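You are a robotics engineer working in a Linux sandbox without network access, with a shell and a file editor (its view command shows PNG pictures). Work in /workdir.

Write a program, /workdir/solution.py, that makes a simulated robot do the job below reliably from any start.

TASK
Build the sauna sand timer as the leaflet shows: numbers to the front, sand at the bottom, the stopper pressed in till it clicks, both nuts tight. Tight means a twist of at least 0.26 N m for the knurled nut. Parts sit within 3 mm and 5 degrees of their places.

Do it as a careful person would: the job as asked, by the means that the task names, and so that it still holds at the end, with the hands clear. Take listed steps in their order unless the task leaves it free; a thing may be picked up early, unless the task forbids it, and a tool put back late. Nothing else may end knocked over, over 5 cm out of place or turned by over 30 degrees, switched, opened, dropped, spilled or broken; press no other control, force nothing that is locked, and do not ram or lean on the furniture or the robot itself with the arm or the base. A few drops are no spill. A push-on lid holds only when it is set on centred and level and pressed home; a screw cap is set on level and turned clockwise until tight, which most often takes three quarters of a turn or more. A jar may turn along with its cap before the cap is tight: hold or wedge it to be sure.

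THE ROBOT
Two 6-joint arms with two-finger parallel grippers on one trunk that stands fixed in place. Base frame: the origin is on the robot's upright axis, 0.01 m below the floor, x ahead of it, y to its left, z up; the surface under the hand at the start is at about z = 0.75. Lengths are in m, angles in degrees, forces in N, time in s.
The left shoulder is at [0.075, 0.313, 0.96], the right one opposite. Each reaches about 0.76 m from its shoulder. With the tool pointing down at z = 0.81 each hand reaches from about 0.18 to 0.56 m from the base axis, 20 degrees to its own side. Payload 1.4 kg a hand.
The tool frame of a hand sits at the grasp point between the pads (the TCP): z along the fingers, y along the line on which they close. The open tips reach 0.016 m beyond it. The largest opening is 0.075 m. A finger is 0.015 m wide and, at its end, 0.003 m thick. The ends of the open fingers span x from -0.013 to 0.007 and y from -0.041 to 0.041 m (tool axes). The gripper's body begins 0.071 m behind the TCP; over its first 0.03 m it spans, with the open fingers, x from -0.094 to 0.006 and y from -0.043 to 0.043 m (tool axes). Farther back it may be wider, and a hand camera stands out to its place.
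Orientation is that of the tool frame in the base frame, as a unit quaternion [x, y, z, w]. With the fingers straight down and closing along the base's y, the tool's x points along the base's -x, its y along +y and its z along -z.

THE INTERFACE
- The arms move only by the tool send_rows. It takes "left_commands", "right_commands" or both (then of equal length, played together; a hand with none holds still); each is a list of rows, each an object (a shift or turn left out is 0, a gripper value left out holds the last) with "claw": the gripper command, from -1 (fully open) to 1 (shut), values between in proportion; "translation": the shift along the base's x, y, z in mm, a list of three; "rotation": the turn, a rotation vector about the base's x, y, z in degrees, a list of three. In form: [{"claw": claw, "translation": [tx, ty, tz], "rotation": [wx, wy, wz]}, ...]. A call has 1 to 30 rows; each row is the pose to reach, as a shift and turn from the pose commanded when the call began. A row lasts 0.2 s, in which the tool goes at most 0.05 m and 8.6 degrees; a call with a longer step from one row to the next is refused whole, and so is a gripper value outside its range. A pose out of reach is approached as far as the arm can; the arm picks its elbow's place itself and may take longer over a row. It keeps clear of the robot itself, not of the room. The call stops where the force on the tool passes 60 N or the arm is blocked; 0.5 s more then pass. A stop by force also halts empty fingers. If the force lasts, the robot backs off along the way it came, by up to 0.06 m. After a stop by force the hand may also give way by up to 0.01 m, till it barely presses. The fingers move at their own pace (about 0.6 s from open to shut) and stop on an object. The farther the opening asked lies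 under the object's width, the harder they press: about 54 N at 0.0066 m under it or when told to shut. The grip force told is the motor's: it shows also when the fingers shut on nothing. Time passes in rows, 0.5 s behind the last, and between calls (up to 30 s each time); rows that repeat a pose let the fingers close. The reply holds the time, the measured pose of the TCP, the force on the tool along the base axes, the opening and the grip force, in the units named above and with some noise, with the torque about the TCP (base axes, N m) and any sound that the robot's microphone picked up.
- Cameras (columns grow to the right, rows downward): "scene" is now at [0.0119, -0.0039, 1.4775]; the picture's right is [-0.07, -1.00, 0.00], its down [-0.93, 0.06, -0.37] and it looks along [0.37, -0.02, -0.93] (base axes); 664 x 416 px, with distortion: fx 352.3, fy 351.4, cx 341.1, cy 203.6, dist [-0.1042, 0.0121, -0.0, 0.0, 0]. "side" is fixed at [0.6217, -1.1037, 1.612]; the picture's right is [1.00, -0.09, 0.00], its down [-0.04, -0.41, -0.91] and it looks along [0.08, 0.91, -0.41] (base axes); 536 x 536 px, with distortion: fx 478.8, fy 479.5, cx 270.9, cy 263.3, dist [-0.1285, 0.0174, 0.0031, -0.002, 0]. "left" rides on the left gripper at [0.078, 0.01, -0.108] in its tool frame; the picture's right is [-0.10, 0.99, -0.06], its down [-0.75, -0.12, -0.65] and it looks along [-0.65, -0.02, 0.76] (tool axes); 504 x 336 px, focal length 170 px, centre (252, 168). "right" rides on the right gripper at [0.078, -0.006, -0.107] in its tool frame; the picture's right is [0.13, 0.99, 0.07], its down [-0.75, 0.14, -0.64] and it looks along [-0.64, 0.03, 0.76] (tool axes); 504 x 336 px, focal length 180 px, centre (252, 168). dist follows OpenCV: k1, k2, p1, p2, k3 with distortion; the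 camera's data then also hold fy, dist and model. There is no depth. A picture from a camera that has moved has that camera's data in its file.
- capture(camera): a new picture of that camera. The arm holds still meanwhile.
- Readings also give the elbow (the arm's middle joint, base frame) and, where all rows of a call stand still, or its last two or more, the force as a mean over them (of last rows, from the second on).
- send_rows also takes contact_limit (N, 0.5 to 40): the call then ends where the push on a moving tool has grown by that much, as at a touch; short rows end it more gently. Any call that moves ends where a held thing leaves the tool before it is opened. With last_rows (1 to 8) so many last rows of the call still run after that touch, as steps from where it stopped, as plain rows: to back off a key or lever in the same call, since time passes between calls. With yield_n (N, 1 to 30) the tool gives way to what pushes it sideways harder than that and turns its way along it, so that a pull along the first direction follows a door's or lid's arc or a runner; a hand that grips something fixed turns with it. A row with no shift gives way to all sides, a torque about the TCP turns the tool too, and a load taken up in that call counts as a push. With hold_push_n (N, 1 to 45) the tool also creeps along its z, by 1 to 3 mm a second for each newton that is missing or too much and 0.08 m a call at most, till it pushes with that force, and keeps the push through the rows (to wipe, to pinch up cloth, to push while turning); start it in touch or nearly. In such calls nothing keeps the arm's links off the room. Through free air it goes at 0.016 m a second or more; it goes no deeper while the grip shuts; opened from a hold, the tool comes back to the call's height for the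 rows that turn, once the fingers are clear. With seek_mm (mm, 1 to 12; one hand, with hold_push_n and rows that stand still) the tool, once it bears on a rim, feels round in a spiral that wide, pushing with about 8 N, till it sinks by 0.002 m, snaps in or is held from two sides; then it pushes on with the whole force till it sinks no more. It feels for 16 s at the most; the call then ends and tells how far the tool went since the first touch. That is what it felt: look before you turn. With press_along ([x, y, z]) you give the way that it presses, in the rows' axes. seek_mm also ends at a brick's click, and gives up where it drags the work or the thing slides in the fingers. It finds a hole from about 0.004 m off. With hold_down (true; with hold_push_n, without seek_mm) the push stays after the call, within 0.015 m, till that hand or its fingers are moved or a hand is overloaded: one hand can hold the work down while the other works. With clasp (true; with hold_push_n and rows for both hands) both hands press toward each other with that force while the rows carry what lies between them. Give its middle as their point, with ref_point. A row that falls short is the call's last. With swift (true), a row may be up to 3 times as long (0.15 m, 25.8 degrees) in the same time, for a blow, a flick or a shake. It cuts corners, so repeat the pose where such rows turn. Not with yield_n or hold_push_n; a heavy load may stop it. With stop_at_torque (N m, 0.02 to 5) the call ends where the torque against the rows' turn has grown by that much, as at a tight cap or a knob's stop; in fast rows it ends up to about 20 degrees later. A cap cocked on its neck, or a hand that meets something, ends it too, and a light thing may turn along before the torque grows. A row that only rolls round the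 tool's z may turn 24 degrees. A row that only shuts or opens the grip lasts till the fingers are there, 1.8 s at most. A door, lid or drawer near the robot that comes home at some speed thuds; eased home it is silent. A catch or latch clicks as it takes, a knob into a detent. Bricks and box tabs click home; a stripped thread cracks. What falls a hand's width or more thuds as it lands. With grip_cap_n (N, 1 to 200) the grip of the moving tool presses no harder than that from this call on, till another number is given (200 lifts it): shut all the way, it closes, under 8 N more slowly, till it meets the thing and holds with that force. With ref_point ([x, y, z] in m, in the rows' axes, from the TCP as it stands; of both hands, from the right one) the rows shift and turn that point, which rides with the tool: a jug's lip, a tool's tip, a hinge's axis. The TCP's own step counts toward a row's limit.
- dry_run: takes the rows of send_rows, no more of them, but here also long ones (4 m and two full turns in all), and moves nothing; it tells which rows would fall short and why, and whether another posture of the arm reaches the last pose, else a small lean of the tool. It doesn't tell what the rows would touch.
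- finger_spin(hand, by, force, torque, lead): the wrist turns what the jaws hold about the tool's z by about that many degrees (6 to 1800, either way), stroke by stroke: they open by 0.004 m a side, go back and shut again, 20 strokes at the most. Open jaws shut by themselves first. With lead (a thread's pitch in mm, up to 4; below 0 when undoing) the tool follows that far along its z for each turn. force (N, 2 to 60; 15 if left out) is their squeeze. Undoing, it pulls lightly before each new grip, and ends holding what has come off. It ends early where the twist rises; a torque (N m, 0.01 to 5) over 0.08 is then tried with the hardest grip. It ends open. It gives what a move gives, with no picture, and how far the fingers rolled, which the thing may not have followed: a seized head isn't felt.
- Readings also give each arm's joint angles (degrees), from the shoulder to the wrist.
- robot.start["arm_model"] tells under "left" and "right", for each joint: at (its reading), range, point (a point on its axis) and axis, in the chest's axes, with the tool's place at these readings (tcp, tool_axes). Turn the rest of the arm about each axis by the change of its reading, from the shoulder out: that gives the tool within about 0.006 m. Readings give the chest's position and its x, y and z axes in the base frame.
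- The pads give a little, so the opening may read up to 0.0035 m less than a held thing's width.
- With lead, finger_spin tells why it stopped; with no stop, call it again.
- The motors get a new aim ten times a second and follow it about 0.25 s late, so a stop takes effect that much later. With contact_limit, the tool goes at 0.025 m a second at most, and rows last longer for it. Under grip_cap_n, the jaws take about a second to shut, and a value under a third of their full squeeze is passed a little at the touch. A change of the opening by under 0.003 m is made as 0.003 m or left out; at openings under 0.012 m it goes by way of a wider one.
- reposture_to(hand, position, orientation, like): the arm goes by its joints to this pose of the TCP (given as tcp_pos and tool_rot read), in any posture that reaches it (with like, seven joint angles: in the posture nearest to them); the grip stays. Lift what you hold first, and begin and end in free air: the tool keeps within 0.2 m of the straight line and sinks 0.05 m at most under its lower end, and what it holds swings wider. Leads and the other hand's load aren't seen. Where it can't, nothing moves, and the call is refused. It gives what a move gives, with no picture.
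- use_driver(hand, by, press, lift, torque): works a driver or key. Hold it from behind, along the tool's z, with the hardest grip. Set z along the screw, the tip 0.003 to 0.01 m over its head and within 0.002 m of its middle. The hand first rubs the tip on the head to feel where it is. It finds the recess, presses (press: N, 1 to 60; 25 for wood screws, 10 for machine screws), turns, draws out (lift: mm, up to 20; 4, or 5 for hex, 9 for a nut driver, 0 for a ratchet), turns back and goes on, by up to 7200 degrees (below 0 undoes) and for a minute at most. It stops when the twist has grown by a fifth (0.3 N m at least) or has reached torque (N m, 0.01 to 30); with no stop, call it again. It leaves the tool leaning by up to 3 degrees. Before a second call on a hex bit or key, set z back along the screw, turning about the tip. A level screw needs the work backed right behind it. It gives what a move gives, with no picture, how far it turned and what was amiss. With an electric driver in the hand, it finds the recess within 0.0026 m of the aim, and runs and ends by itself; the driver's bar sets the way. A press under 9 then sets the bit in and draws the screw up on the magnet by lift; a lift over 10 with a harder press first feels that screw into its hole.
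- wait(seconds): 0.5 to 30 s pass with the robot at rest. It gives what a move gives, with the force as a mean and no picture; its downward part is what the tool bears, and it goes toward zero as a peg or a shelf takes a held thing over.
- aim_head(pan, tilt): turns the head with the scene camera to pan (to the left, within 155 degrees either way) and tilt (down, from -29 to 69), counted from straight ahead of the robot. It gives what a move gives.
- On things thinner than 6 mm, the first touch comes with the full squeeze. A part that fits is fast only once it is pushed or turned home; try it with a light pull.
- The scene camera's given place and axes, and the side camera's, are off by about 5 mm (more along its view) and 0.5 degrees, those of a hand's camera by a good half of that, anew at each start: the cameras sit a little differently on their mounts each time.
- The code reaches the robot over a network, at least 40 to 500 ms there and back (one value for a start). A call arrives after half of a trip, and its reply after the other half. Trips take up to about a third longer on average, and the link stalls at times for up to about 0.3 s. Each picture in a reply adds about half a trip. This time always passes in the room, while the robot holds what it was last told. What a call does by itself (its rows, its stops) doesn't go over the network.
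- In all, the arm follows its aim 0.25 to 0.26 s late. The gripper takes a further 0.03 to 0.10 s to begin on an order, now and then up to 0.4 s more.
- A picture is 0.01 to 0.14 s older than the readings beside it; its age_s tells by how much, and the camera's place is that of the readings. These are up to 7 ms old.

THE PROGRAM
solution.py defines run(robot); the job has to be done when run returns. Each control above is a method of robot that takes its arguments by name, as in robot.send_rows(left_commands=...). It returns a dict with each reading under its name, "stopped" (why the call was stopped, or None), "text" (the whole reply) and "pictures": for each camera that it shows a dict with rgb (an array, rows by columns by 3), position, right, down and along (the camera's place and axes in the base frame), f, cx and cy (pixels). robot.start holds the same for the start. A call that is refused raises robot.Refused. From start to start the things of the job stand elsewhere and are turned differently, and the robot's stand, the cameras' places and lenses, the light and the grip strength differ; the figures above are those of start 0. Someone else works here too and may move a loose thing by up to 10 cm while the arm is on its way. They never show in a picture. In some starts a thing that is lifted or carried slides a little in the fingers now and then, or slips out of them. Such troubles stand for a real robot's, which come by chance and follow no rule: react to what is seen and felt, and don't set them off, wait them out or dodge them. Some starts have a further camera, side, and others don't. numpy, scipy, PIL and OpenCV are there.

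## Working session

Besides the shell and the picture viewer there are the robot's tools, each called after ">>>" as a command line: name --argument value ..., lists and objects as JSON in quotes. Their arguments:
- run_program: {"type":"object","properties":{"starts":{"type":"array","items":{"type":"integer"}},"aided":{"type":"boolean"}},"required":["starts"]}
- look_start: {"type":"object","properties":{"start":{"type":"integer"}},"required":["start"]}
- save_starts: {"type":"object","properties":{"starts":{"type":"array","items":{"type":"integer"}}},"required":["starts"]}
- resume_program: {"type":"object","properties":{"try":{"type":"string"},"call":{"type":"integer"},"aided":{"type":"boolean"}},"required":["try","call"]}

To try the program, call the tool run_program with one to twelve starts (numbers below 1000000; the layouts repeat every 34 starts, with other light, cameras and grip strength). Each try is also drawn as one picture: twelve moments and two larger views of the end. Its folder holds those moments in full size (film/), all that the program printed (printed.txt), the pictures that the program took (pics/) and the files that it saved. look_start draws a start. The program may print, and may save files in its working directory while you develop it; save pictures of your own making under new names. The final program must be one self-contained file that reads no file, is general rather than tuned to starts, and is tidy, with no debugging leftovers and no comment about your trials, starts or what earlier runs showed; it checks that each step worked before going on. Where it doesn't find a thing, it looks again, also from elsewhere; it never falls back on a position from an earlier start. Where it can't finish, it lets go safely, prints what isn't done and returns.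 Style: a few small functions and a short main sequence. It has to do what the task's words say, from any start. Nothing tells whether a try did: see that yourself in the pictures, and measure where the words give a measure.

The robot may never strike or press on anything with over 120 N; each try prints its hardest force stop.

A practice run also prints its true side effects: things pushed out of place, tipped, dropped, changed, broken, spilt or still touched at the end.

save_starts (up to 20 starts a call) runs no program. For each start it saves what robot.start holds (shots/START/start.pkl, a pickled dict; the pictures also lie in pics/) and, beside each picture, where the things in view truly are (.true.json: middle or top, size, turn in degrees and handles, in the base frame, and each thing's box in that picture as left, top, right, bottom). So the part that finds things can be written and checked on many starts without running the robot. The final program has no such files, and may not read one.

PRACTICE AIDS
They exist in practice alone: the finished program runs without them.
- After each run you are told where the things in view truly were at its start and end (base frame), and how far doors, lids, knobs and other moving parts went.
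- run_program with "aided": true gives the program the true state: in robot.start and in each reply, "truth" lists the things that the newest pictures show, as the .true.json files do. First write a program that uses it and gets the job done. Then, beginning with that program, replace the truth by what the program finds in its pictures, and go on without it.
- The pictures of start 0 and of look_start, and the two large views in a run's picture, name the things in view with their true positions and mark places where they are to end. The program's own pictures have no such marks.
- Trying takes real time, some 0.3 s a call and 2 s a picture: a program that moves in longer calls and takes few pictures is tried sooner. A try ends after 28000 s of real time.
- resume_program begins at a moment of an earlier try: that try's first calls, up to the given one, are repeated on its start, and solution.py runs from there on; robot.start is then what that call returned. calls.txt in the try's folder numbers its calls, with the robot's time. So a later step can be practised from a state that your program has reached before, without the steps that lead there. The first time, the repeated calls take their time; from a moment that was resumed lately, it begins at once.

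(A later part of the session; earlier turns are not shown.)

```bash
cd /workdir; cat > summ2.py <<'E'
import json,pickle,glob,os,numpy as np
for i in range(36):
    T={}
    for f in glob.glob(f'shots/{i}/pics/*.true.json'):
        for t in json.load(open(f))['things']:
            T[(t['name'],tuple(t['centre']))]=t
    s=f'{i:2d} '
    for k in sorted(T):
        t=T[k]; n=t['name']
        if n in('minute scale','timer crossbar','timer base','timer leaflet'):
            s+=f"{n.split()[1][:5]} {t['centre'][0]:.3f},{t['centre'][1]:.3f} z{t['foot_top_z'][0]:.3f} L{t['size'][0]} y{t['yaw']:.0f} t{t['tilt']} | "
        elif t['tilt']>1: s+=f"!!{n} tilt {t['tilt']} "
    print(s)
E
python3 summ2.py; cat shots/34/pics/000_scene.true.json
```

```text
 0 scale 0.516,0.399 z0.764 L0.05 y96 t0 | cross 0.554,-0.121 z0.770 L0.15 y-58 t0 | 
 1 scale 0.584,0.251 z0.744 L0.049 y95 t1 | cross 0.635,-0.281 z0.750 L0.147 y-85 t0 | 
 2 scale 0.422,0.519 z0.751 L0.049 y-79 t1 | base 0.443,0.219 z0.751 L0.146 y-80 t0 | cross 0.528,-0.027 z0.759 L0.146 y-86 t0 | 
 3 scale 0.596,0.372 z0.762 L0.046 y86 t1 | base 0.527,0.097 z0.760 L0.139 y-94 t0 | cross 0.566,-0.108 z0.767 L0.139 y-57 t0 | 
 4 scale 0.555,0.310 z0.752 L0.046 y97 t1 | cross 0.600,-0.211 z0.759 L0.139 y93 t0 | 
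 5 scale 0.580,0.311 z0.764 L0.048 y92 t1 | cross 0.607,-0.200 z0.762 L0.145 y145 t6 | 
 6 scale 0.544,0.273 z0.758 L0.046 y99 t0 | base 0.564,-0.030 z0.758 L0.139 y-80 t0 | cross 0.645,-0.241 z0.765 L0.139 y116 t0 | 
 7 scale 0.571,0.265 z0.755 L0.048 y88 t0 | base 0.565,-0.031 z0.755 L0.144 y-85 t0 | cross 0.649,-0.250 z0.762 L0.144 y-39 t0 | 
 8 scale 0.530,0.314 z0.759 L0.048 y88 t1 | cross 0.506,-0.207 z0.764 L0.143 y107 t0 | 
 9 scale 0.556,0.349 z0.761 L0.047 y99 t1 | cross 0.649,-0.185 z0.767 L0.142 y-101 t0 | 
10 scale 0.573,0.302 z0.756 L0.049 y86 t1 | cross 0.539,-0.246 z0.762 L0.146 y122 t0 | 
11 scale 0.536,0.281 z0.759 L0.048 y87 t1 | base 0.465,-0.003 z0.757 L0.144 y-93 t0 | cross 0.502,-0.228 z0.765 L0.144 y-105 t0 | 
12 scale 0.554,0.362 z0.759 L0.049 y99 t1 | cross 0.634,-0.139 z0.765 L0.147 y102 t0 | 
13 scale 0.419,0.431 z0.761 L0.049 y105 t1 | base 0.438,0.134 z0.759 L0.146 y-75 t0 | cross 0.564,-0.065 z0.767 L0.146 y-31 t0 | 
14 scale 0.560,0.230 z0.749 L0.047 y97 t1 | cross 0.628,-0.262 z0.754 L0.141 y68 t0 | 
15 scale 0.476,0.395 z0.750 L0.047 y98 t1 | cross 0.560,-0.116 z0.756 L0.142 y131 t0 | 
16 scale 0.579,0.160 z0.745 L0.05 y77 t1 | base 0.454,-0.116 z0.743 L0.149 y-103 t0 | cross 0.452,-0.375 z0.751 L0.149 y50 t0 | leafl 0.715,-0.264 z0.731 L0.42 y-104 t0 | 
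17 scale 0.654,0.212 z0.745 L0.046 y76 t1 | base 0.534,-0.046 z0.743 L0.139 y-104 t0 | cross 0.539,-0.271 z0.751 L0.139 y109 t0 | 
18 scale 0.558,0.274 z0.753 L0.047 y89 t1 | base 0.474,0.012 z0.753 L0.142 y-92 t0 | cross 0.526,-0.243 z0.761 L0.142 y105 t0 | 
19 scale 0.565,0.390 z0.746 L0.049 y88 t1 | cross 0.557,-0.135 z0.754 L0.148 y93 t0 | 
20 scale 0.521,0.353 z0.756 L0.049 y88 t1 | base 0.456,0.059 z0.754 L0.148 y-92 t0 | cross 0.507,-0.206 z0.762 L0.148 y-60 t0 | leafl 0.745,0.125 z0.742 L0.42 y-94 t0 | 
21 scale 0.612,0.297 z0.748 L0.05 y78 t1 | base 0.495,0.016 z0.746 L0.149 y-102 t0 | cross 0.494,-0.262 z0.754 L0.149 y89 t0 | 
22 scale 0.669,0.215 z0.754 L0.05 y83 t1 | cross 0.595,-0.316 z0.760 L0.15 y59 t0 | 
23 scale 0.617,0.128 z0.747 L0.048 y68 t1 | base 0.528,-0.137 z0.747 L0.143 y-102 t0 | cross 0.556,-0.370 z0.755 L0.143 y-146 t0 | 
24 scale 0.519,0.315 z0.746 L0.049 y90 t1 | base 0.463,0.020 z0.745 L0.148 y-90 t0 | cross 0.528,-0.238 z0.745 L0.148 y35 t6 | 
25 scale 0.654,0.288 z0.750 L0.047 y78 t1 | cross 0.542,-0.190 z0.756 L0.141 y110 t0 | 
26 scale 0.508,0.339 z0.751 L0.046 y90 t1 | base 0.458,0.059 z0.749 L0.139 y-89 t0 | cross 0.533,-0.174 z0.756 L0.139 y-109 t0 | leafl 0.736,0.117 z0.738 L0.42 y-91 t0 | 
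27 scale 0.565,0.378 z0.747 L0.048 y94 t1 | cross 0.607,-0.148 z0.753 L0.143 y-119 t0 | 
28 scale 0.522,0.269 z0.758 L0.048 y-91 t0 | base 0.455,-0.015 z0.756 L0.143 y-93 t0 | cross 0.499,-0.237 z0.763 L0.143 y105 t0 | 
29 scale 0.560,0.296 z0.750 L0.047 y-93 t2 | base 0.490,0.020 z0.748 L0.14 y-93 t0 | cross 0.545,-0.206 z0.755 L0.14 y-60 t0 | 
30 scale 0.451,0.419 z0.755 L0.049 y105 t1 | base 0.472,0.123 z0.753 L0.146 y-75 t0 | cross 0.588,-0.079 z0.761 L0.146 y-106 t0 | 
31 scale 0.616,0.158 z0.742 L0.048 y89 t1 | base 0.533,-0.111 z0.742 L0.143 y-100 t0 | cross 0.536,-0.348 z0.750 L0.143 y-154 t0 | 
32 scale 0.640,0.240 z0.751 L0.048 y81 t1 | base 0.538,-0.037 z0.749 L0.145 y-99 t0 | cross 0.571,-0.269 z0.757 L0.145 y-95 t0 | 
33 scale 0.486,0.370 z0.762 L0.047 y98 t1 | cross 0.575,-0.126 z0.767 L0.14 y81 t0 | 
34 scale 0.516,0.399 z0.764 L0.05 y96 t0 | base 0.489,0.096 z0.762 L0.15 y-84 t0 | cross 0.554,-0.121 z0.770 L0.15 y-58 t0 | leafl 0.747,0.159 z0.750 L0.42 y-82 t0 | 
35 scale 0.584,0.251 z0.744 L0.049 y95 t1 | cross 0.635,-0.281 z0.750 L0.147 y-85 t0 | 
{"time_s": 0.0, "things": [{"name": "minute scale", "centre": [0.516, 0.399, 0.817], "size": [0.05, 0.005, 0.106], "yaw": 96.0, "tilt": 0, "foot_top_z": [0.764, 0.869], "box": [199, 86, 217, 107]}, {"name": "sand glass", "centre": [0.527, 0.29, 0.822], "size": [0.026, 0.026, 0.116], "yaw": -26.0, "tilt": 0, "foot_top_z": [0.764, 0.879], "box": [259, 112, 271, 122]}, {"name": "spindle", "centre": [0.371, 0.391, 0.812], "size": [0.021, 0.021, 0.1], "yaw": -75.0, "tilt": 0, "foot_top_z": [0.762, 0.861], "box": [185, 140, 210, 173]}, {"name": "spindle", "centre": [0.39, 0.297, 0.812], "size": [0.021, 0.021, 0.1], "yaw": -106.0, "tilt": 0, "foot_top_z": [0.762, 0.861], "box": [231, 140, 251, 174]}, {"name": "timer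 crossbar", "centre": [0.554, -0.121, 0.777], "size": [0.15, 0.044, 0.014], "yaw": -58.0, "tilt": 0, "foot_top_z": [0.77, 0.784], "box": [408, 120, 476, 157]}, {"name": "timer washer", "centre": [0.48, -0.145, 0.772], "size": [0.022, 0.022, 0.004], "yaw": -99.0, "tilt": 0, "foot_top_z": [0.77, 0.774], "box": [444, 163, 455, 174]}, {"name": "timer washer", "centre": [0.487, -0.215, 0.772], "size": [0.022, 0.022, 0.004], "yaw": 70.0, "tilt": 0, "foot_top_z": [0.77, 0.774], "box": [475, 166, 486, 177]}, {"name": "rubber stopper", "centre": [0.446, -0.071, 0.773], "size": [0.034, 0.034, 0.023], "yaw": -52.0, "tilt": 0, "foot_top_z": [0.762, 0.785], "box": [407, 166, 423, 183]}, {"name": "knurled nut", "centre": [0.393, -0.165, 0.771], "size": [0.026, 0.026, 0.018], "yaw": 88.0, "tilt": 0, "foot_top_z": [0.762, 0.78], "box": [449, 199, 462, 213]}, {"name": "knurled nut", "centre": [0.426, -0.201, 0.771], "size": [0.026, 0.026, 0.018], "yaw": -58.0, "tilt": 0, "foot_top_z": [0.762, 0.78], "box": [466, 188, 480, 202]}, {"name": "sand timer kit board", "centre": [0.457, 0.093, 0.771], "size": [0.718, 0.319, 0.042], "yaw": -84.0, "tilt": 0, "foot_top_z": [0.75, 0.792], "box": [171, 102, 505, 245]}, {"name": "timer base", "centre": [0.489, 0.096, 0.835], "size": [0.15, 0.062, 0.146], "yaw": -84.0, "tilt": 0, "foot_top_z": [0.762, 0.908], "box": [309, 104, 378, 161]}, {"name": "timer leaflet", "centre": [0.747, 0.159, 0.882], "size": [0.42, 0.193, 0.265], "yaw": -82.0, "tilt": 0, "foot_top_z": [0.75, 1.015], "box": [262, -16, 441, 99]}]}
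```

>>> look_start --start 34

```text
clock: 0.0
left_tcp_pos: [0.3313, 0.2137, 0.9866]
left_tool_rot: [0.0, 1.0, -0.003, -0.001]
left_ft_force: [-0.7, -0.3, -1.3]
left_ft_torque: [-0.04, 0.0, -0.01]
left_gripper_width: 0.075
left_finger_force: 0.0
left_joint angles: [15.1, 12.0, 0.0, 89.8, 78.2, 89.6, 15.2]
left_elbow: [0.1321, 0.28, 1.2179]
right_tcp_pos: [0.2826, -0.434, 0.9842]
right_tool_rot: [0.002, 1.0, -0.006, -0.002]
right_ft_force: [0.0, -0.2, 0.4]
right_ft_torque: [0.0, 0.02, 0.01]
right_gripper_width: 0.075
right_finger_force: 0.1
right_joint angles: [-26.3, 5.5, 0.0, 97.9, 76.4, 90.7, -26.2]
right_elbow: [0.101, -0.32, 1.223]
chest position: [-0.0001, 0.0001, 0.9599]
chest axes: [[1.0, 0.0, 0.0], [0.0, 1.0, 0.0], [0.0, 0.0, 1.0]]
head pan, tilt: [12.5, 65.2]
pictures: runs/003_start34/pics/000_scene.png, runs/003_start34/pics/000_right.png, runs/003_start34/pics/000_left.png, runs/003_start34/pics/000_side.png
```

```bash
cd /workdir; mkdir -p dev; cat > dev/kin.py <<'E'
import numpy as np, pickle
from scipy.spatial.transform import Rotation as Rot
def fk(m,q):
    R=np.eye(3); t=np.zeros(3); pts=[]; axs=[]
    for i in range(7):
        a=np.array(m['axis'][i]); p=np.array(m['point'][i])
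        pts.append(R@p+t); axs.append(R@a)
        if not a.any(): continue
        r=Rot.from_rotvec(a/np.linalg.norm(a)*np.radians(q[i]-m['at'][i])).as_matrix()
        t=t+R@(p-r@p); R=R@r
    return R@np.array(m['tcp'])+t+[0,0,.96], R@np.array(m['tool_axes']).T, np.array(pts)+[0,0,.96], np.array(axs)
if __name__=='__main__':
    np.set_printoptions(precision=4,suppress=True)
    d0=pickle.load(open('shots/0/start.pkl','rb'))
    for i in (1,2,3,6,18):
        d=pickle.load(open(f'shots/{i}/start.pkl','rb'))
        for h in('left','right'):
            p,R,_,_=fk(d0['arm_model'][h],d[h+'_joint angles'])
            print(p-d[h+'_tcp_pos'],np.degrees((Rot.from_matrix(R)*Rot.from_quat(d[h+'_tool_rot']).inv()).as_rotvec()))
    for h in('left','right'):
        p,R,P,A=fk(d0['arm_model'][h],[0,0,0,90,0,90,0]); print(p);print(R);print(P);print(A)
    for i in range(12):
        d=pickle.load(open(f'shots/{i}/start.pkl','rb'))
        for h in('left','right'):
            R=Rot.from_quat(d[h+'_tool_rot']).as_matrix(); c=d['pictures'][h]
            print(i,h,R.T@(c['position']-d[h+'_tcp_pos']),R.T@c['right'],R.T@c['along'],c['f'],c.get('dist'))
E
python3 dev/kin.py
```

```text
[-0.      0.0003 -0.0001] [0.0316 0.0025 0.0624]
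[ 0.0001 -0.      0.0002] [-0.0397  0.0547  0.0229]
[-0.0001 -0.0001  0.0001] [-0.0258  0.004   0.0206]
[ 0.     -0.0001 -0.0002] [ 0.0512 -0.0236  0.0144]
[-0.0004  0.0001  0.0002] [0.0251 0.011  0.1493]
[ 0.0005  0.0005 -0.0001] [ 0.0207  0.0393 -0.0346]
[ 0.0001  0.0002 -0.0002] [-0.0403 -0.0115  0.0049]
[ 0.0005  0.0002 -0.0002] [0.0217 0.0211 0.0231]
[0.0004 0.     0.0002] [-0.0347 -0.0742  0.046 ]
[ 0.0001 -0.0002 -0.0001] [-0.0696 -0.0191 -0.0195]
[0.5652 0.3    1.2401]
[[ 0.0001  0.      1.    ]
 [-0.0001  1.     -0.    ]
 [-1.     -0.0001  0.0002]]
[[0.06   0.3    0.9191]
 [0.08   0.3    0.96  ]
 [0.08   0.3    0.96  ]
 [0.08   0.3    1.224 ]
 [0.3249 0.3    1.284 ]
 [0.3989 0.3    1.3236]
 [0.4342 0.3    1.2841]]
[[ 0.      0.     -1.    ]
 [ 0.      1.      0.    ]
 [ 0.      0.      0.    ]
 [ 0.      1.      0.    ]
 [ 0.      1.      0.    ]
 [-0.0002  0.      1.    ]
 [-1.      0.     -0.0002]]
[ 0.5653 -0.2999  1.24  ]
[[ 0.0001  0.      1.    ]
 [ 0.0001  1.     -0.    ]
 [-1.      0.0001  0.0001]]
[[ 0.06   -0.3     0.9191]
 [ 0.08   -0.3     0.96  ]
 [ 0.08   -0.3     0.96  ]
 [ 0.0799 -0.3     1.224 ]
 [ 0.325  -0.3     1.284 ]
 [ 0.399  -0.3     1.3234]
 [ 0.4343 -0.3     1.284 ]]
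[[ 0.      0.      1.    ]
 [-0.      1.      0.    ]
 [ 0.      0.      0.    ]
 [-0.      1.      0.    ]
 [-0.      1.     -0.    ]
 [ 0.0001  0.     -1.    ]
 [ 1.     -0.      0.0001]]
0 left [ 0.0772  0.0109 -0.1075] [-0.1028  0.9932 -0.0556] [-0.6483 -0.0246  0.761 ] 169.7 None
0 right [ 0.0777 -0.008  -0.1073] [0.1264 0.9897 0.0678] [-0.6439  0.0299  0.7645] 179.5 None
1 left [ 0.0849  0.0095 -0.1086] [-0.1287  0.9916  0.0065] [-0.6562 -0.09    0.7491] 179.4 None
1 right [ 0.0788 -0.01   -0.1086] [0.1159 0.9904 0.0758] [-0.647   0.0173  0.7623] 187.4 None
2 left [ 0.079   0.0055 -0.11  ] [-0.0177  0.9991  0.0397] [-0.5623 -0.0429  0.8258] 161.1 None
2 right [ 0.083  -0.005  -0.1093] [ 0.0585  0.9981 -0.0221] [-0.633   0.0542  0.7723] 167.9 None
3 left [ 0.0813  0.0083 -0.1096] [-0.0654  0.9968 -0.0466] [-0.6057 -0.0026  0.7957] 157.0 None
3 right [ 0.0779 -0.0124 -0.1078] [0.0634 0.998  0.0064] [-0.6668  0.0375  0.7443] 165.6 None
4 left [ 0.0829  0.0139 -0.1081] [-0.0657  0.9966 -0.0499] [-0.6056 -0.0002  0.7958] 169.5 None
4 right [ 0.0812 -0.0101 -0.1093] [ 0.0595  0.9982 -0.0015] [-0.6425  0.0394  0.7652] 196.1 None
5 left [ 0.0778  0.0113 -0.1052] [-0.0279  0.9973  0.0675] [-0.5492 -0.0717  0.8326] 187.9 None
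5 right [ 0.083  -0.0157 -0.1075] [ 0.1245  0.9907 -0.0539] [-0.563   0.1153  0.8183] 182.2 None
6 left [ 0.0878  0.0038 -0.1107] [-0.0459  0.998  -0.0445] [-0.6127  0.0071  0.7904] 176.1 None
6 right [ 0.0806 -0.0097 -0.1091] [0.1571 0.9837 0.0876] [-0.6426  0.0345  0.7654] 157.9 None
7 left [ 0.0788  0.0137 -0.1058] [-0.1036  0.9941  0.0328] [-0.6573 -0.0932  0.7478] 161.4 None
7 right [ 0.0798 -0.0102 -0.1091] [ 0.119   0.992  -0.0408] [-0.6589  0.1096  0.7441] 170.4 None
8 left [ 0.0831  0.003  -0.1045] [-0.1261  0.987  -0.0997] [-0.6668 -0.01    0.7452] 193.9 None
8 right [ 0.0858 -0.0044 -0.1082] [0.1606 0.9865 0.0329] [-0.5411  0.0603  0.8387] 186.9 None
9 left [ 0.0819  0.0087 -0.1094] [-0.0091  0.9986  0.0512] [-0.6213 -0.0457  0.7823] 196.5 None
9 right [ 0.0798 -0.0148 -0.1084] [0.1906 0.9816 0.0171] [-0.5527  0.093   0.8283] 191.9 None
10 left [ 0.0778  0.01   -0.1056] [-0.013   0.9997  0.0205] [-0.6286 -0.0242  0.7774] 196.1 None
10 right [ 0.0877 -0.0091 -0.1087] [ 0.103   0.9938 -0.0414] [-0.5453  0.0912  0.8333] 192.5 None
11 left [ 0.0858  0.0033 -0.1057] [-0.1241  0.9905  0.06  ] [-0.6318 -0.1255  0.7649] 164.2 None
11 right [ 0.0825 -0.0095 -0.1079] [ 0.1354  0.9897 -0.0465] [-0.6128  0.1205  0.781 ] 185.6 None
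```

```bash
cd /workdir; cat > dev/xlib.py <<'E'
import numpy as np, pickle, time
from scipy.spatial.transform import Rotation as Rot
np.set_printoptions(precision=4,suppress=True,linewidth=160)
LO=np.array([-148,-88,2,-88,2,-118.]); HI=np.array([173,118,175,88,178,118.])
def ik(hand,p,R):
    s=1 if hand=='left' else -1
    w=p-0.1663*R[:,2]-0.044*R[:,0]-[0.06,0.3*s,0.96]
    az=np.arctan2(w[1],w[0]); e=np.array([np.cos(az),np.sin(az),0]); n=np.array([-e[1],e[0],0])
    z=R[:,2]; pitch=np.arctan2(-z[2],z@e); out=np.arcsin(np.clip(z@n,-1,1))
    r=w@e-0.02-0.074*np.cos(pitch); h=w[2]+0.074*np.sin(pitch)
    a,b=0.264,np.hypot(.245,.06); d=np.hypot(r,h)
    if d>=a+b: return None
    sh=np.arctan2(r,h)-np.arccos((a*a+d*d-b*b)/(2*a*d))
    el=np.pi-np.arccos((a*a+b*b-d*d)/(2*a*b))+np.arctan2(.06,.245)
    wp=pitch-sh-el+np.pi/2
    R0=(Rot.from_euler('z',az)*Rot.from_euler('y',pitch)*Rot.from_euler('z',out)).as_matrix()
    y=R0.T@R[:,1]; roll=np.arctan2(y[2],y[1])
    return np.degrees([-s*az,sh,el,wp,np.pi/2+s*out,-s*roll])
def tool(yaw,pitch,roll=0):
    """pitch: 90 = down, 0 = level"""
    return (Rot.from_euler('z',yaw,degrees=True)*Rot.from_euler('y',90+pitch,degrees=True)*Rot.from_euler('z',roll,degrees=True)).as_matrix()
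class Rig:
    def __init__(s,robot):
        s.r=robot; s.last=robot.start; s.log=[]
        s.cmd={h:s.pose(h) for h in('left','right')}
        s.note('start',{},robot.start)
    def note(s,name,kw,o):
        s.log.append((name,kw,dict(o),dict(s.cmd)))
        if 'left_tcp_pos' in o: s.last=o
    def call(s,name,**kw):
        o=getattr(s.r,name)(**kw); s.note(name,kw,o); return o
    def pose(s,h): return np.array(s.last[h+'_tcp_pos']),Rot.from_quat(s.last[h+'_tool_rot']).as_matrix()
    def go(s,h,p=None,R=None,claw=None,step=0.04,hold=0,**kw):
        p0,R0=s.cmd[h]; p=p0 if p is None else np.array(p,float); R=R0 if R is None else R
        w=np.degrees(Rot.from_matrix(R@R0.T).as_rotvec()); d=p-p0
        n=max(1,int(np.ceil(max(np.linalg.norm(d)/step,np.linalg.norm(w)/8))))
        if n+hold>30:
            s.go(h,p0+d/2,Rot.from_rotvec(np.radians(w/2)).as_matrix()@R0,claw,step); return s.go(h,p,R,claw,step,hold,**kw)
        rows=[dict(translation=list(d*1000*min(1,i/n)),rotation=list(w*min(1,i/n))) for i in range(1,n+1+hold)]
        if claw is not None:
            for r in rows: r['claw']=claw
        s.cmd[h]=(p,R)
        return s.call('send_rows',**{h+'_commands':rows},**kw)
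    def save(s,name='log.pkl'): pickle.dump(s.log,open(name,'wb'))
E
cat > dev/x1.py <<'E'
def run(robot):
    g=Rig(robot)
    try:
        print(robot.start.get('truth'))
        o=g.call('aim_head',pan=12,tilt=45); print(o['text'],o.keys(),list(o['pictures']))
        o=g.go('left',[.25,.45,1.05]); print(o['text'],o.keys(),list(o['pictures']))
        o=g.call('capture',camera='scene'); print(o['text'],o.keys())
        def look(h,p,yaw,pitch):
            R=tool(yaw,pitch); o=g.go(h,p,R,hold=2)
            print(h,p,ik(h,np.array(p),R),o[h+'_joint angles'],g.pose(h)[0]-p,np.degrees(Rot.from_matrix(g.pose(h)[1]@R.T).as_rotvec()),o[h+'_ft_force'],o['stopped'])
            g.call('capture',camera=h)
        look('left',[.45,.35,1.02],0,30)
        look('left',[.62,.27,.97],8,-10)
        look('left',[.63,.16,.97],8,-10)
        look('left',[.65,.05,.97],8,-10)
        look('left',[.63,.05,.95],8,20)
        look('left',[.62,.16,.95],8,20)
        look('left',[.60,.27,.95],8,20)
        look('left',[.47,.40,.93],6,35)
        look('left',[.48,.29,.93],6,35)
        look('left',[.33,.34,.93],6,50)
        look('left',[.45,.096,.96],-20,45)
        look('left',[.44,.096,.86],-10,35)
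        look('left',[.44,.096,.80],-10,35)
        g.go('left',[.4,.1,1.0]); g.go('left',[.3,.45,1.0])
        look('right',[.45,-.2,.95],10,50)
        look('right',[.54,-.13,.83],30,50)
        look('right',[.47,-.18,.81],10,50)
        look('right',[.43,-.075,.81],20,50)
        look('right',[.40,-.075,.79],20,30)
        look('right',[.39,-.18,.81],10,50)
        look('right',[.35,-.18,.79],10,35)
    finally: g.save()
E
cat dev/xlib.py dev/x1.py > solution.py; python3 -c "
import sys; sys.path.insert(0,'dev')
from xlib import *
for i in (1,2,3):
    d=pickle.load(open(f'shots/{i}/start.pkl','rb'))
    for h in('left','right'): print(ik(h,np.array(d[h+'_tcp_pos']),Rot.from_quat(d[h+'_tool_rot']).as_matrix()),d[h+'_joint angles'])
print(tool(0,90))
"
```

```text
[-25.5595   5.9712  92.5105  81.12    90.572  -25.2177] [-25.6, 6.0, 0.0, 92.5, 81.1, 90.6, -25.2]
[-40.6382   4.854   88.7962  85.6291  90.1377 -40.4099] [-40.6, 4.9, 0.0, 88.7, 85.7, 90.2, -40.4]
[  1.6929  -5.8808 111.1899  74.6786  89.4272   0.7762] [1.7, -5.9, 0.0, 111.2, 74.7, 89.4, 0.8]
[-12.6385   6.8949  99.5797  74.1336  90.9576 -12.5189] [-12.7, 6.9, 0.0, 99.6, 74.1, 90.9, -12.6]
[-40.345    5.345   91.7823  82.3697  90.7749 -39.8901] [-40.4, 5.3, 0.0, 91.8, 82.4, 90.8, -39.8]
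[32.2061 17.4365 83.3983 78.8378 90.3406 31.9759] [32.2, 17.6, 0.0, 83.2, 78.9, 90.3, 32.0]
[[-1.  0.  0.]
 [ 0.  1.  0.]
 [-0.  0. -1.]]
```

>>> run_program --starts '[34]' --aided true

```text
start 34: the program ran to its end; ended at 45 s after 45 calls; force stops 0; side effects: none; picture: runs/004_start34/film.png
truly, at the start (base frame, m): minute scale middle [0.516, 0.399, 0.817], turned 96.0 degrees; sand glass middle [0.527, 0.29, 0.822], turned -26.0 degrees; spindle middle [0.371, 0.391, 0.812], turned -75.0 degrees; spindle middle [0.39, 0.297, 0.812], turned -106.0 degrees; timer crossbar middle [0.554, -0.121, 0.777], turned -58.0 degrees; timer washer middle [0.48, -0.145, 0.772], turned -99.0 degrees; timer washer middle [0.487, -0.215, 0.772], turned 70.0 degrees; rubber stopper middle [0.446, -0.071, 0.773], turned -52.0 degrees; knurled nut middle [0.393, -0.165, 0.771], turned 88.0 degrees; knurled nut middle [0.426, -0.201, 0.771], turned -58.0 degrees; sand timer kit board middle [0.457, 0.093, 0.771], turned -84.0 degrees; timer base middle [0.489, 0.096, 0.835], turned -84.0 degrees; timer leaflet middle [0.747, 0.159, 0.882], turned -82.0 degrees
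truly, at the end (base frame, m): minute scale middle [0.516, 0.399, 0.817], turned 96.0 degrees; sand glass middle [0.527, 0.29, 0.822], turned -26.0 degrees; spindle middle [0.371, 0.391, 0.812], turned -75.0 degrees; spindle middle [0.39, 0.297, 0.812], turned -106.0 degrees; timer crossbar middle [0.554, -0.121, 0.777], turned -58.0 degrees; timer washer middle [0.48, -0.145, 0.772], turned -99.0 degrees; timer washer middle [0.487, -0.215, 0.772], turned 70.0 degrees; rubber stopper middle [0.446, -0.071, 0.773], turned -52.0 degrees; knurled nut middle [0.393, -0.165, 0.771], turned 88.0 degrees; knurled nut middle [0.426, -0.201, 0.771], turned -58.0 degrees; sand timer kit board middle [0.457, 0.093, 0.771], turned -84.0 degrees; timer base middle [0.49, 0.098, 0.843], turned -81.0 degrees
0317] [-7.6, 5.7, 0.0, 130.3, -11.5, 88.9, -0.6] [ 0.0191 -0.0453 -0.0142] [-0.0787 -0.4944  0.4058] [2.1, 0.0, -0.7] None
left [0.48, 0.29, 0.93] [  3.9909   1.7288 130.3288  -6.6451  98.1703   5.7698] [11.4, 7.4, 0.0, 127.5, -9.3, 103.8, 10.0] [ 0.0156 -0.0444 -0.0119] [-0.1623 -0.6005 -0.417 ] [-0.9, -0.1, -0.5] None
left [0.33, 0.34, 0.93] [ -9.3156 -25.4973 142.0586  23.486   87.8695  -2.541 ] [4.1, -20.9, 0.0, 142.7, 17.7, 96.9, 7.8] [ 0.0188 -0.0465 -0.0117] [ 0.1701 -1.0358  0.3874] [1.4, -0.2, 0.1] None
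left [0.45, 0.096, 0.96] [ 29.4645   8.1912 109.3114  17.89    96.6772   6.723 ] [33.7, 15.8, 0.0, 102.6, 16.9, 100.0, 10.2] [ 0.0158 -0.0411 -0.0101] [-0.288  -0.5381  0.609 ] [-1.1, 0.7, 0.1] None
left [0.44, 0.096, 0.86] [ 34.31    15.4393 133.1926 -21.0956 109.7078  14.5259] [38.6, 23.8, 0.0, 123.1, -19.0, 113.1, 17.4] [ 0.0191 -0.0465 -0.0068] [-0.3959 -0.5146 -0.0177] [0.9, 0.1, 0.4] None
left [0.44, 0.096, 0.8] [ 34.31    27.4564 135.9893 -35.9094 109.7078  14.5259] [38.7, 33.8, 0.0, 125.2, -33.4, 113.6, 17.3] [ 0.0242 -0.0503  0.0031] [-1.4984 -2.4758  0.2766] [-0.6, 1.3, 3.9] None
right [0.45, -0.2, 0.95] [ 15.3531   3.7964 113.9487  22.3782  93.438    4.1057] [15.5, 3.1, 0.0, 113.7, 23.0, 93.4, 4.1] [-0.0013  0.0008  0.0052] [ 0.11   -0.2809  0.1673] [-0.1, -0.9, 0.7] None
right [0.54, -0.13, 0.83] [17.7557 35.9272 99.0903  5.6304 82.1649 -9.4388] [17.4, 34.7, 0.0, 100.2, 6.0, 82.2, -9.3] [-0.0041 -0.0048  0.0027] [-0.0884  0.3344 -0.5363] [-1.5, -0.6, 0.0] None
right [0.47, -0.18, 0.81] [ 17.6147  24.2848 124.3826  -8.4176  94.8862   5.8474] [17.4, 24.8, 0.0, 124.1, -8.0, 94.5, 5.3] [-0.0013 -0.0012 -0.0032] [-0.1997  0.6746  0.4491] [1.2, 1.3, -0.2] None
right [0.43, -0.075, 0.81] [ 33.5782  25.4545 122.3481  -7.0049  98.6796  10.4822] [33.6, 24.9, 0.0, 123.3, -7.5, 98.6, 10.2] [-0.0028 -0.0015  0.0001] [-0.0196 -0.1485  0.3226] [0.2, -1.1, 0.3] None
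right [0.4, -0.075, 0.79] [ 39.1213  29.4533 146.4144 -54.4401 106.4801   9.8344] [38.8, 28.9, 0.0, 146.2, -54.0, 106.1, 9.9] [0.0018 0.0005 0.0028] [ 0.5053 -0.0215  0.1095] [0.9, 0.3, 0.6] None
right [0.39, -0.18, 0.81] [ 22.5864  11.6372 142.986  -13.9385  98.0519   9.706 ] [22.4, 12.3, 0.0, 143.7, -14.7, 98.3, 9.5] [-0.0029 -0.0033 -0.0053] [-0.4537  0.4362 -0.1429] [-0.6, -0.3, -0.5] None
right [0.35, -0.18, 0.79] [ 29.1367  16.9049 165.2701 -55.6305 105.5772  11.2565] [28.5, 16.6, 0.0, 164.7, -55.1, 104.9, 10.8] [ 0.0037 -0.0002  0.002 ] [ 0.1532 -0.1232  0.1636] [0.6, 0.5, 1.3] None
```

```bash
cd /workdir; ls runs/004_start34 runs/004_start34/pics | head -60; cut -c1-900 runs/004_start34/printed.txt | head -90; cat runs/004_start34/calls.txt | cut -c1-200 | head -20
```

```text
runs/004_start34:
calls.txt
film
film.png
log.pkl
pics
printed.txt
solution.py

runs/004_start34/pics:
000_left.json
000_left.png
000_right.json
000_right.png
000_scene.json
000_scene.png
000_side.json
000_side.png
003_scene.json
003_scene.png
005_left.json
005_left.png
007_left.json
007_left.png
010_left.json
010_left.png
012_left.json
012_left.png
014_left.json
014_left.png
017_left.json
017_left.png
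019_left.json
019_left.png
021_left.json
021_left.png
024_left.json
024_left.png
026_left.json
026_left.png
028_left.json
028_left.png
031_left.json
031_left.png
033_left.json
033_left.png
038_right.json
038_right.png
040_right.json
040_right.png
043_right.json
043_right.png
045_right.json
045_right.png
047_right.json
047_right.png
049_right.json
049_right.png
052_right.json
052_right.png
[{'name': 'minute scale', 'centre': [0.516, 0.399, 0.817], 'size': [0.05, 0.005, 0.106], 'yaw': 96.0, 'tilt': 0, 'foot_top_z': [0.764, 0.869]}, {'name': 'sand glass', 'centre': [0.527, 0.29, 0.822], 'size': [0.026, 0.026, 0.116], 'yaw': -26.0, 'tilt': 0, 'foot_top_z': [0.764, 0.879]}, {'name': 'spindle', 'centre': [0.371, 0.391, 0.812], 'size': [0.021, 0.021, 0.1], 'yaw': -75.0, 'tilt': 0, 'foot_top_z': [0.762, 0.861]}, {'name': 'spindle', 'centre': [0.39, 0.297, 0.812], 'size': [0.021, 0.021, 0.1], 'yaw': -106.0, 'tilt': 0, 'foot_top_z': [0.762, 0.861]}, {'name': 'timer crossbar', 'centre': [0.554, -0.121, 0.777], 'size': [0.15, 0.044, 0.014], 'yaw': -58.0, 'tilt': 0, 'foot_top_z': [0.77, 0.784]}, {'name': 'timer washer', 'centre': [0.48, -0.145, 0.772], 'size': [0.022, 0.022, 0.004], 'yaw': -99.0, 'tilt': 0, 'foot_top_z': [0.77, 0.774]}, {'name': 'timer washer', 'centre': [0.487, -0.21
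clock: 1.3
left_tcp_pos: [0.3313, 0.2137, 0.9866]
left_tool_rot: [0.0, 1.0, -0.003, -0.001]
left_ft_force: [0.2, 1.0, -0.6]
left_ft_torque: [-0.03, 0.02, 0.01]
left_gripper_width: 0.075
left_finger_force: 0.0
left_joint angles: [15.1, 12.0, 0.0, 89.8, 78.2, 89.6, 15.2]
left_elbow: [0.1321, 0.28, 1.2179]
right_tcp_pos: [0.2826, -0.434, 0.9842]
right_tool_rot: [0.002, 1.0, -0.006, -0.002]
right_ft_force: [0.6, -0.3, 0.3]
right_ft_torque: [0.0, 0.0, 0.0]
right_gripper_width: 0.075
right_finger_force: 0.1
right_joint angles: [-26.3, 5.5, 0.0, 97.9, 76.4, 90.7, -26.2]
right_elbow: [0.101, -0.32, 1.223]
chest position: [-0.0001, 0.0001, 0.9599]
chest axes: [[1.0, 0.0, 0.0], [0.0, 1.0, 0.0], [0.0, 0.0, 1.0]]
head pan, tilt: [11.9, 45.1] dict_keys(['stopped', 'text', 'clock', 'left_tcp_pos', 'left_tool_rot', 'left_ft_force', 'left_ft_torque', 'left_gripper_width', 'left_finger_force', 'left_joint angles', 'left_elbow', 'right_tcp_pos', 'right_tool_rot', 'right_ft_force', 'right_ft_torque', 'right_gripper_width', 'right_finger_force', 'right_joint angles', 'right_elbow', 'chest position', 'chest axes', 'head pan, tilt', 'truth', 'pictures']) []
clock: 3.1
left_tcp_pos: [0.2662, 0.4065, 1.0307]
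left_tool_rot: [-0.003, 1.0, 0.002, -0.006]
left_ft_force: [1.5, 0.1, 0.1]
left_ft_torque: [0.01, -0.01, -0.02]
left_gripper_width: 0.075
left_finger_force: 0.1
left_joint angles: [-22.8, 1.4, 0.0, 91.8, 87.4, 90.4, -22.5]
left_elbow: [0.084, 0.31, 1.224]
left hand out of reach, approached as far as the arm can: row 6 (row 6: joint 4 at its end (1 is at the shoulder); short by 0.013 m and 0.0 degrees)
right_tcp_pos: [0.2827, -0.4338, 0.9842]
right_tool_rot: [0.001, 1.0, -0.006, -0.002]
right_ft_force: [0.7, 0.0, 0.4]
right_ft_torque: [-0.01, 0.02, 0.0]
right_gripper_width: 0.075
right_finger_force: 0.1
right_joint angles: [-26.3, 5.5, 0.0, 97.9, 76.4, 90.7, -26.2]
right_elbow: [0.101, -0.32, 1.223]
left joints allow a turn about the tool's z of: [60.0, -120.0]
chest position: [-0.0001, 0.0001, 0.9599]
chest axes: [[1.0, 0.0, 0.0], [0.0, 1.0, 0.0], [0.0, 0.0, 1.0]]
head pan, tilt: [11.9, 45.1] dict_keys(['stopped', 'text', 'clock', 'left_tcp_pos', 'left_tool_rot', 'left_ft_force', 'left_ft_torque', 'left_gripper_width', 'left_finger_force', 'left_joint angles', 'left_elbow', 'left hand out of reach, approached as far as the arm can', 'right_tcp_pos', 'right_tool_rot', 'right_ft_force', 'right_ft_torque', 'right_gripper_width', 'right_finger_force', 'right_joint angles', 'right_elbow', "left joints allow a turn about the tool's z of", 'chest position', 'chest axes', 'head pan, tilt', 'truth', 'pictures']) []
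taken dict_keys(['stopped', 'text', 'taken', 'truth', 'pictures'])
left [0.45, 0.35, 1.02] [-10.5688 -13.2545 125.7343   7.9466  80.8603  -5.3297] [-1.1, -10.7, 0.0, 126.4, 3.6, 89.1, -0.7] [ 0.0157 -0.0441 -0.0087] [ 0.1566 -0.6696 -0.0419] [-0.2, 0.4, 1.0] None
left [0.62, 0.27, 0.97] [  7.8574  35.3992 122.3685 -78.1548 105.6103  -2.8238] [13.4, 40.9, 0.0, 116.3, -77.7, 111.0, -3.8] [ 0.0145 -0.0426 -0.0139] [ 0.0357  0.0841 -0.1027] [-0.8, 0.0, 1.2] None
left [0.63, 0.16, 0.97] [ 22.2632  41.0604 111.3694 -73.968  119.7566  -5.7856] [26.8, 47.2, 0.0, 102.3, -72.6, 124.0, -6.8] [ 0.0124 -0.0452 -0.0064] [-0.4526 -0.9355 -0.2273] [-1.4, 0.3, 0.0] None
left [0.65, 0.05, 0.97] [ 33.09    52.439   88.7604 -64.3672 130.3353  -8.6109] [36.1, 61.2, 0.0, 74.1, -60.3, 133.1, -9.6] [ 0.0144 -0.0434 -0.0075] [-0.6137 -0.9468 -0.2414] [-3.4, 2.1, 1.5] None
left [0.63, 0.05, 0.95] [ 32.0828  42.8584  77.8455  -5.2632 127.2333  16.0575] [35.6, 54.5, 0.0, 63.0, -0.3, 130.6, 17.1] [ 0.013  -0.0465 -0.0284] [ 1.1934  0.4099 -0.1469] [-0.2, 0.3, 0.6] None
left [0.62, 0.16, 0.95] [ 20.8064  30.6099  99.1579 -17.2111 116.9229  10.6516] [27.6, 36.7, 0.0, 87.9, -19.1, 120.2, 16.5] [ 0.0216 -0.0816  0.0315] [-7.4963 -7.4809 -1.9507] [0.7, -6.1, 5.9] None
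left [0.6, 0.27, 0.95] [  7.0736  21.8483 113.1245 -24.3194 104.145    5.2629] [12.9, 28.8, 0.0, 106.9, -25.3, 110.0, 7.8] [ 0.0209 -0.0452 -0.014 ] [-0.4105 -1.0103  0.4848] [0.9, 0.1, -0.3] None
left [0.47, 0.4, 0.93] [-16.4379   2.1601 129.8697  -6.5794  81.4654  -6.0317] [-7.6, 5.7, 0.0, 130.3, -11.5, 88.9, -0.6] [ 0.0191 -0.0453 -0.0142] [-0.0787 -0.4944  0.4058] [2.1, 0.0, -0.7] None
left [0.48, 0.29, 0.93] [  3.9909   1.7288 130.3288  -6.6451  98.1703   5.7698] [11.4, 7.4, 0.0, 127.5, -9.3, 103.8, 10.0] [ 0.0156 -0.0444 -0.0119] [-0.1623 -0.6005 -0.417 ] [-0.9, -0.1, -0.5] None
left [0.33, 0.34, 0.93] [ -9.3156 -25.4973 142.0586  23.486   87.8695  -2.541 ] [4.1, -20.9, 0.0, 142.7, 17.7, 96.9, 7.8] [ 0.0188 -0.0465 -0.0117] [ 0.1701 -1.0358  0.3874] [1.4, -0.2, 0.1] None
left [0.45, 0.096, 0.96] [ 29.4645   8.1912 109.3114  17.89    96.6772   6.723 ] [33.7, 15.8, 0.0, 102.6, 16.9, 100.0, 10.2] [ 0.0158 -0.0411 -0.0101] [-0.288  -0.5381  0.609 ] [-1.1, 0.7, 0.1] None
left [0.44, 0.096, 0.86] [ 34.31    15.4393 133.1926 -21.0956 109.7078  14.5259] [38.6, 23.8, 0.0, 123.1, -19.0, 113.1, 17.4] [ 0.0191 -0.0465 -0.0068] [-0.3959 -0.5146 -0.0177] [0.9, 0.1, 0.4] None
left [0.44, 0.096, 0.8] [ 34.31    27.4564 135.9893 -35.9094 109.7078  14.5259] [38.7, 33.8, 0.0, 125.2, -33.4, 113.6, 17.3] [ 0.0242 -0.0503  0.0031] [-1.4984 -2.4758  0.2766] [-0.6, 1.3, 3.9] None
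right [0.45, -0.2, 0.95] [ 15.3531   3.7964 113.9487  22.3782  93.438    4.1057] [15.5, 3.1, 0.0, 113.7, 23.0, 93.4, 4.1] [-0.0013  0.0008  0.0052] [ 0.11   -0.2809  0.1673] [-0.1, -0.9, 0.7] None
right [0.54, -0.13, 0.83] [17.7557 35.9272 99.0903  5.6304 82.1649 -9.4388] [17.4, 34.7, 0.0, 100.2, 6.0, 82.2, -9.3] [-0.0041 -0.0048  0.0027] [-0.0884  0.3344 -0.5363] [-1.5, -0.6, 0.0] None
right [0.47, -0.18, 0.81] [ 17.6147  24.2848 124.3826  -8.4176  94.8862   5.8474] [17.4, 24.8, 0.0, 124.1, -8.0, 94.5, 5.3] [-0.0013 -0.0012 -0.0032] [-0.1997  0.6746  0.4491] [1.2, 1.3, -0.2] None
right [0.43, -0.075, 0.81] [ 33.5782  25.4545 122.3481  -7.0049  98.6796  10.4822] [33.6, 24.9, 0.0, 123.3, -7.5, 98.6, 10.2] [-0.0028 -0.0015  0.0001] [-0.0196 -0.1485  0.3226] [0.2, -1.1, 0.3] None
right [0.4, -0.075, 0.79] [ 39.1213  29.4533 146.4144 -54.4401 106.4801   9.8344] [38.8, 28.9, 0.0, 146.2, -54.0, 106.1, 9.9] [0.0018 0.0005 0.0028] [ 0.5053 -0.0215  0.1095] [0.9, 0.3, 0.6] None
right [0.39, -0.18, 0.81] [ 22.5864  11.6372 142.986  -13.9385  98.0519   9.706 ] [22.4, 12.3, 0.0, 143.7, -14.7, 98.3, 9.5] [-0.0029 -0.0033 -0.0053] [-0.4537  0.4362 -0.1429] [-0.6, -0.3, -0.5] None
right [0.35, -0.18, 0.79] [ 29.1367  16.9049 165.2701 -55.6305 105.5772  11.2565] [28.5, 16.6, 0.0, 164.7, -55.1, 104.9, 10.8] [ 0.0037 -0.0002  0.002 ] [ 0.1532 -0.1232  0.1636] [0.6, 0.5, 1.3] None
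1 1.3 s aim_head
2 3.1 s send_rows
3 3.1 s capture
4 5.7 s send_rows
5 5.8 s capture
6 8.0 s send_rows
7 8.0 s capture
8 9.6 s send_rows
9 9.7 s capture
10 11.3 s send_rows
11 11.3 s capture
12 13.1 s send_rows
13 13.2 s capture
14 14.7 s send_rows
15 14.8 s capture
16 16.4 s send_rows
17 16.4 s capture
18 18.4 s send_rows
19 18.5 s capture
20 20.1 s send_rows
```

View /workdir/runs/004_start34/film.png

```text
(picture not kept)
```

```bash
cd /workdir; cat > dev/mont.py <<'E'
import sys,cv2,numpy as np,glob
# mont.py out cols scale files...
def mont(ims,cols,out,labels=None):
    h=max(i.shape[0] for i in ims); w=max(i.shape[1] for i in ims)
    rows=(len(ims)+cols-1)//cols; M=np.zeros((rows*h,cols*w,3),np.uint8)
    for k,i in enumerate(ims):
        y,x=k//cols*h,k%cols*w; M[y:y+i.shape[0],x:x+i.shape[1]]=i
        if labels: cv2.putText(M,str(labels[k]),(x+3,y+14),0,.5,(0,255,255),1)
    cv2.imwrite(out,M)
if __name__=='__main__':
    out,cols,sc=sys.argv[1],int(sys.argv[2]),float(sys.argv[3]); ims=[]
    for f in sys.argv[4:]:
        im=cv2.imread(f)
        if 'left' in f or 'right' in f: im=im[::-1,::-1]
        ims.append(cv2.resize(im,None,fx=sc,fy=sc,interpolation=cv2.INTER_CUBIC))
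    mont(ims,cols,out,[f.split('/')[-1] for f in sys.argv[4:]])
E
P=runs/004_start34/pics; python3 dev/mont.py pics/a.png 2 1.5 $P/{007,010,012,014,017,019}_left.png;  python3 dev/mont.py pics/b.png 2 1.5 $P/{021,024,026,028,031,033}_left.png; python3 dev/mont.py pics/c.png 2 1.5 $P/{038,040,043,045,047,049}_right.png
```

```text
(no output)
```

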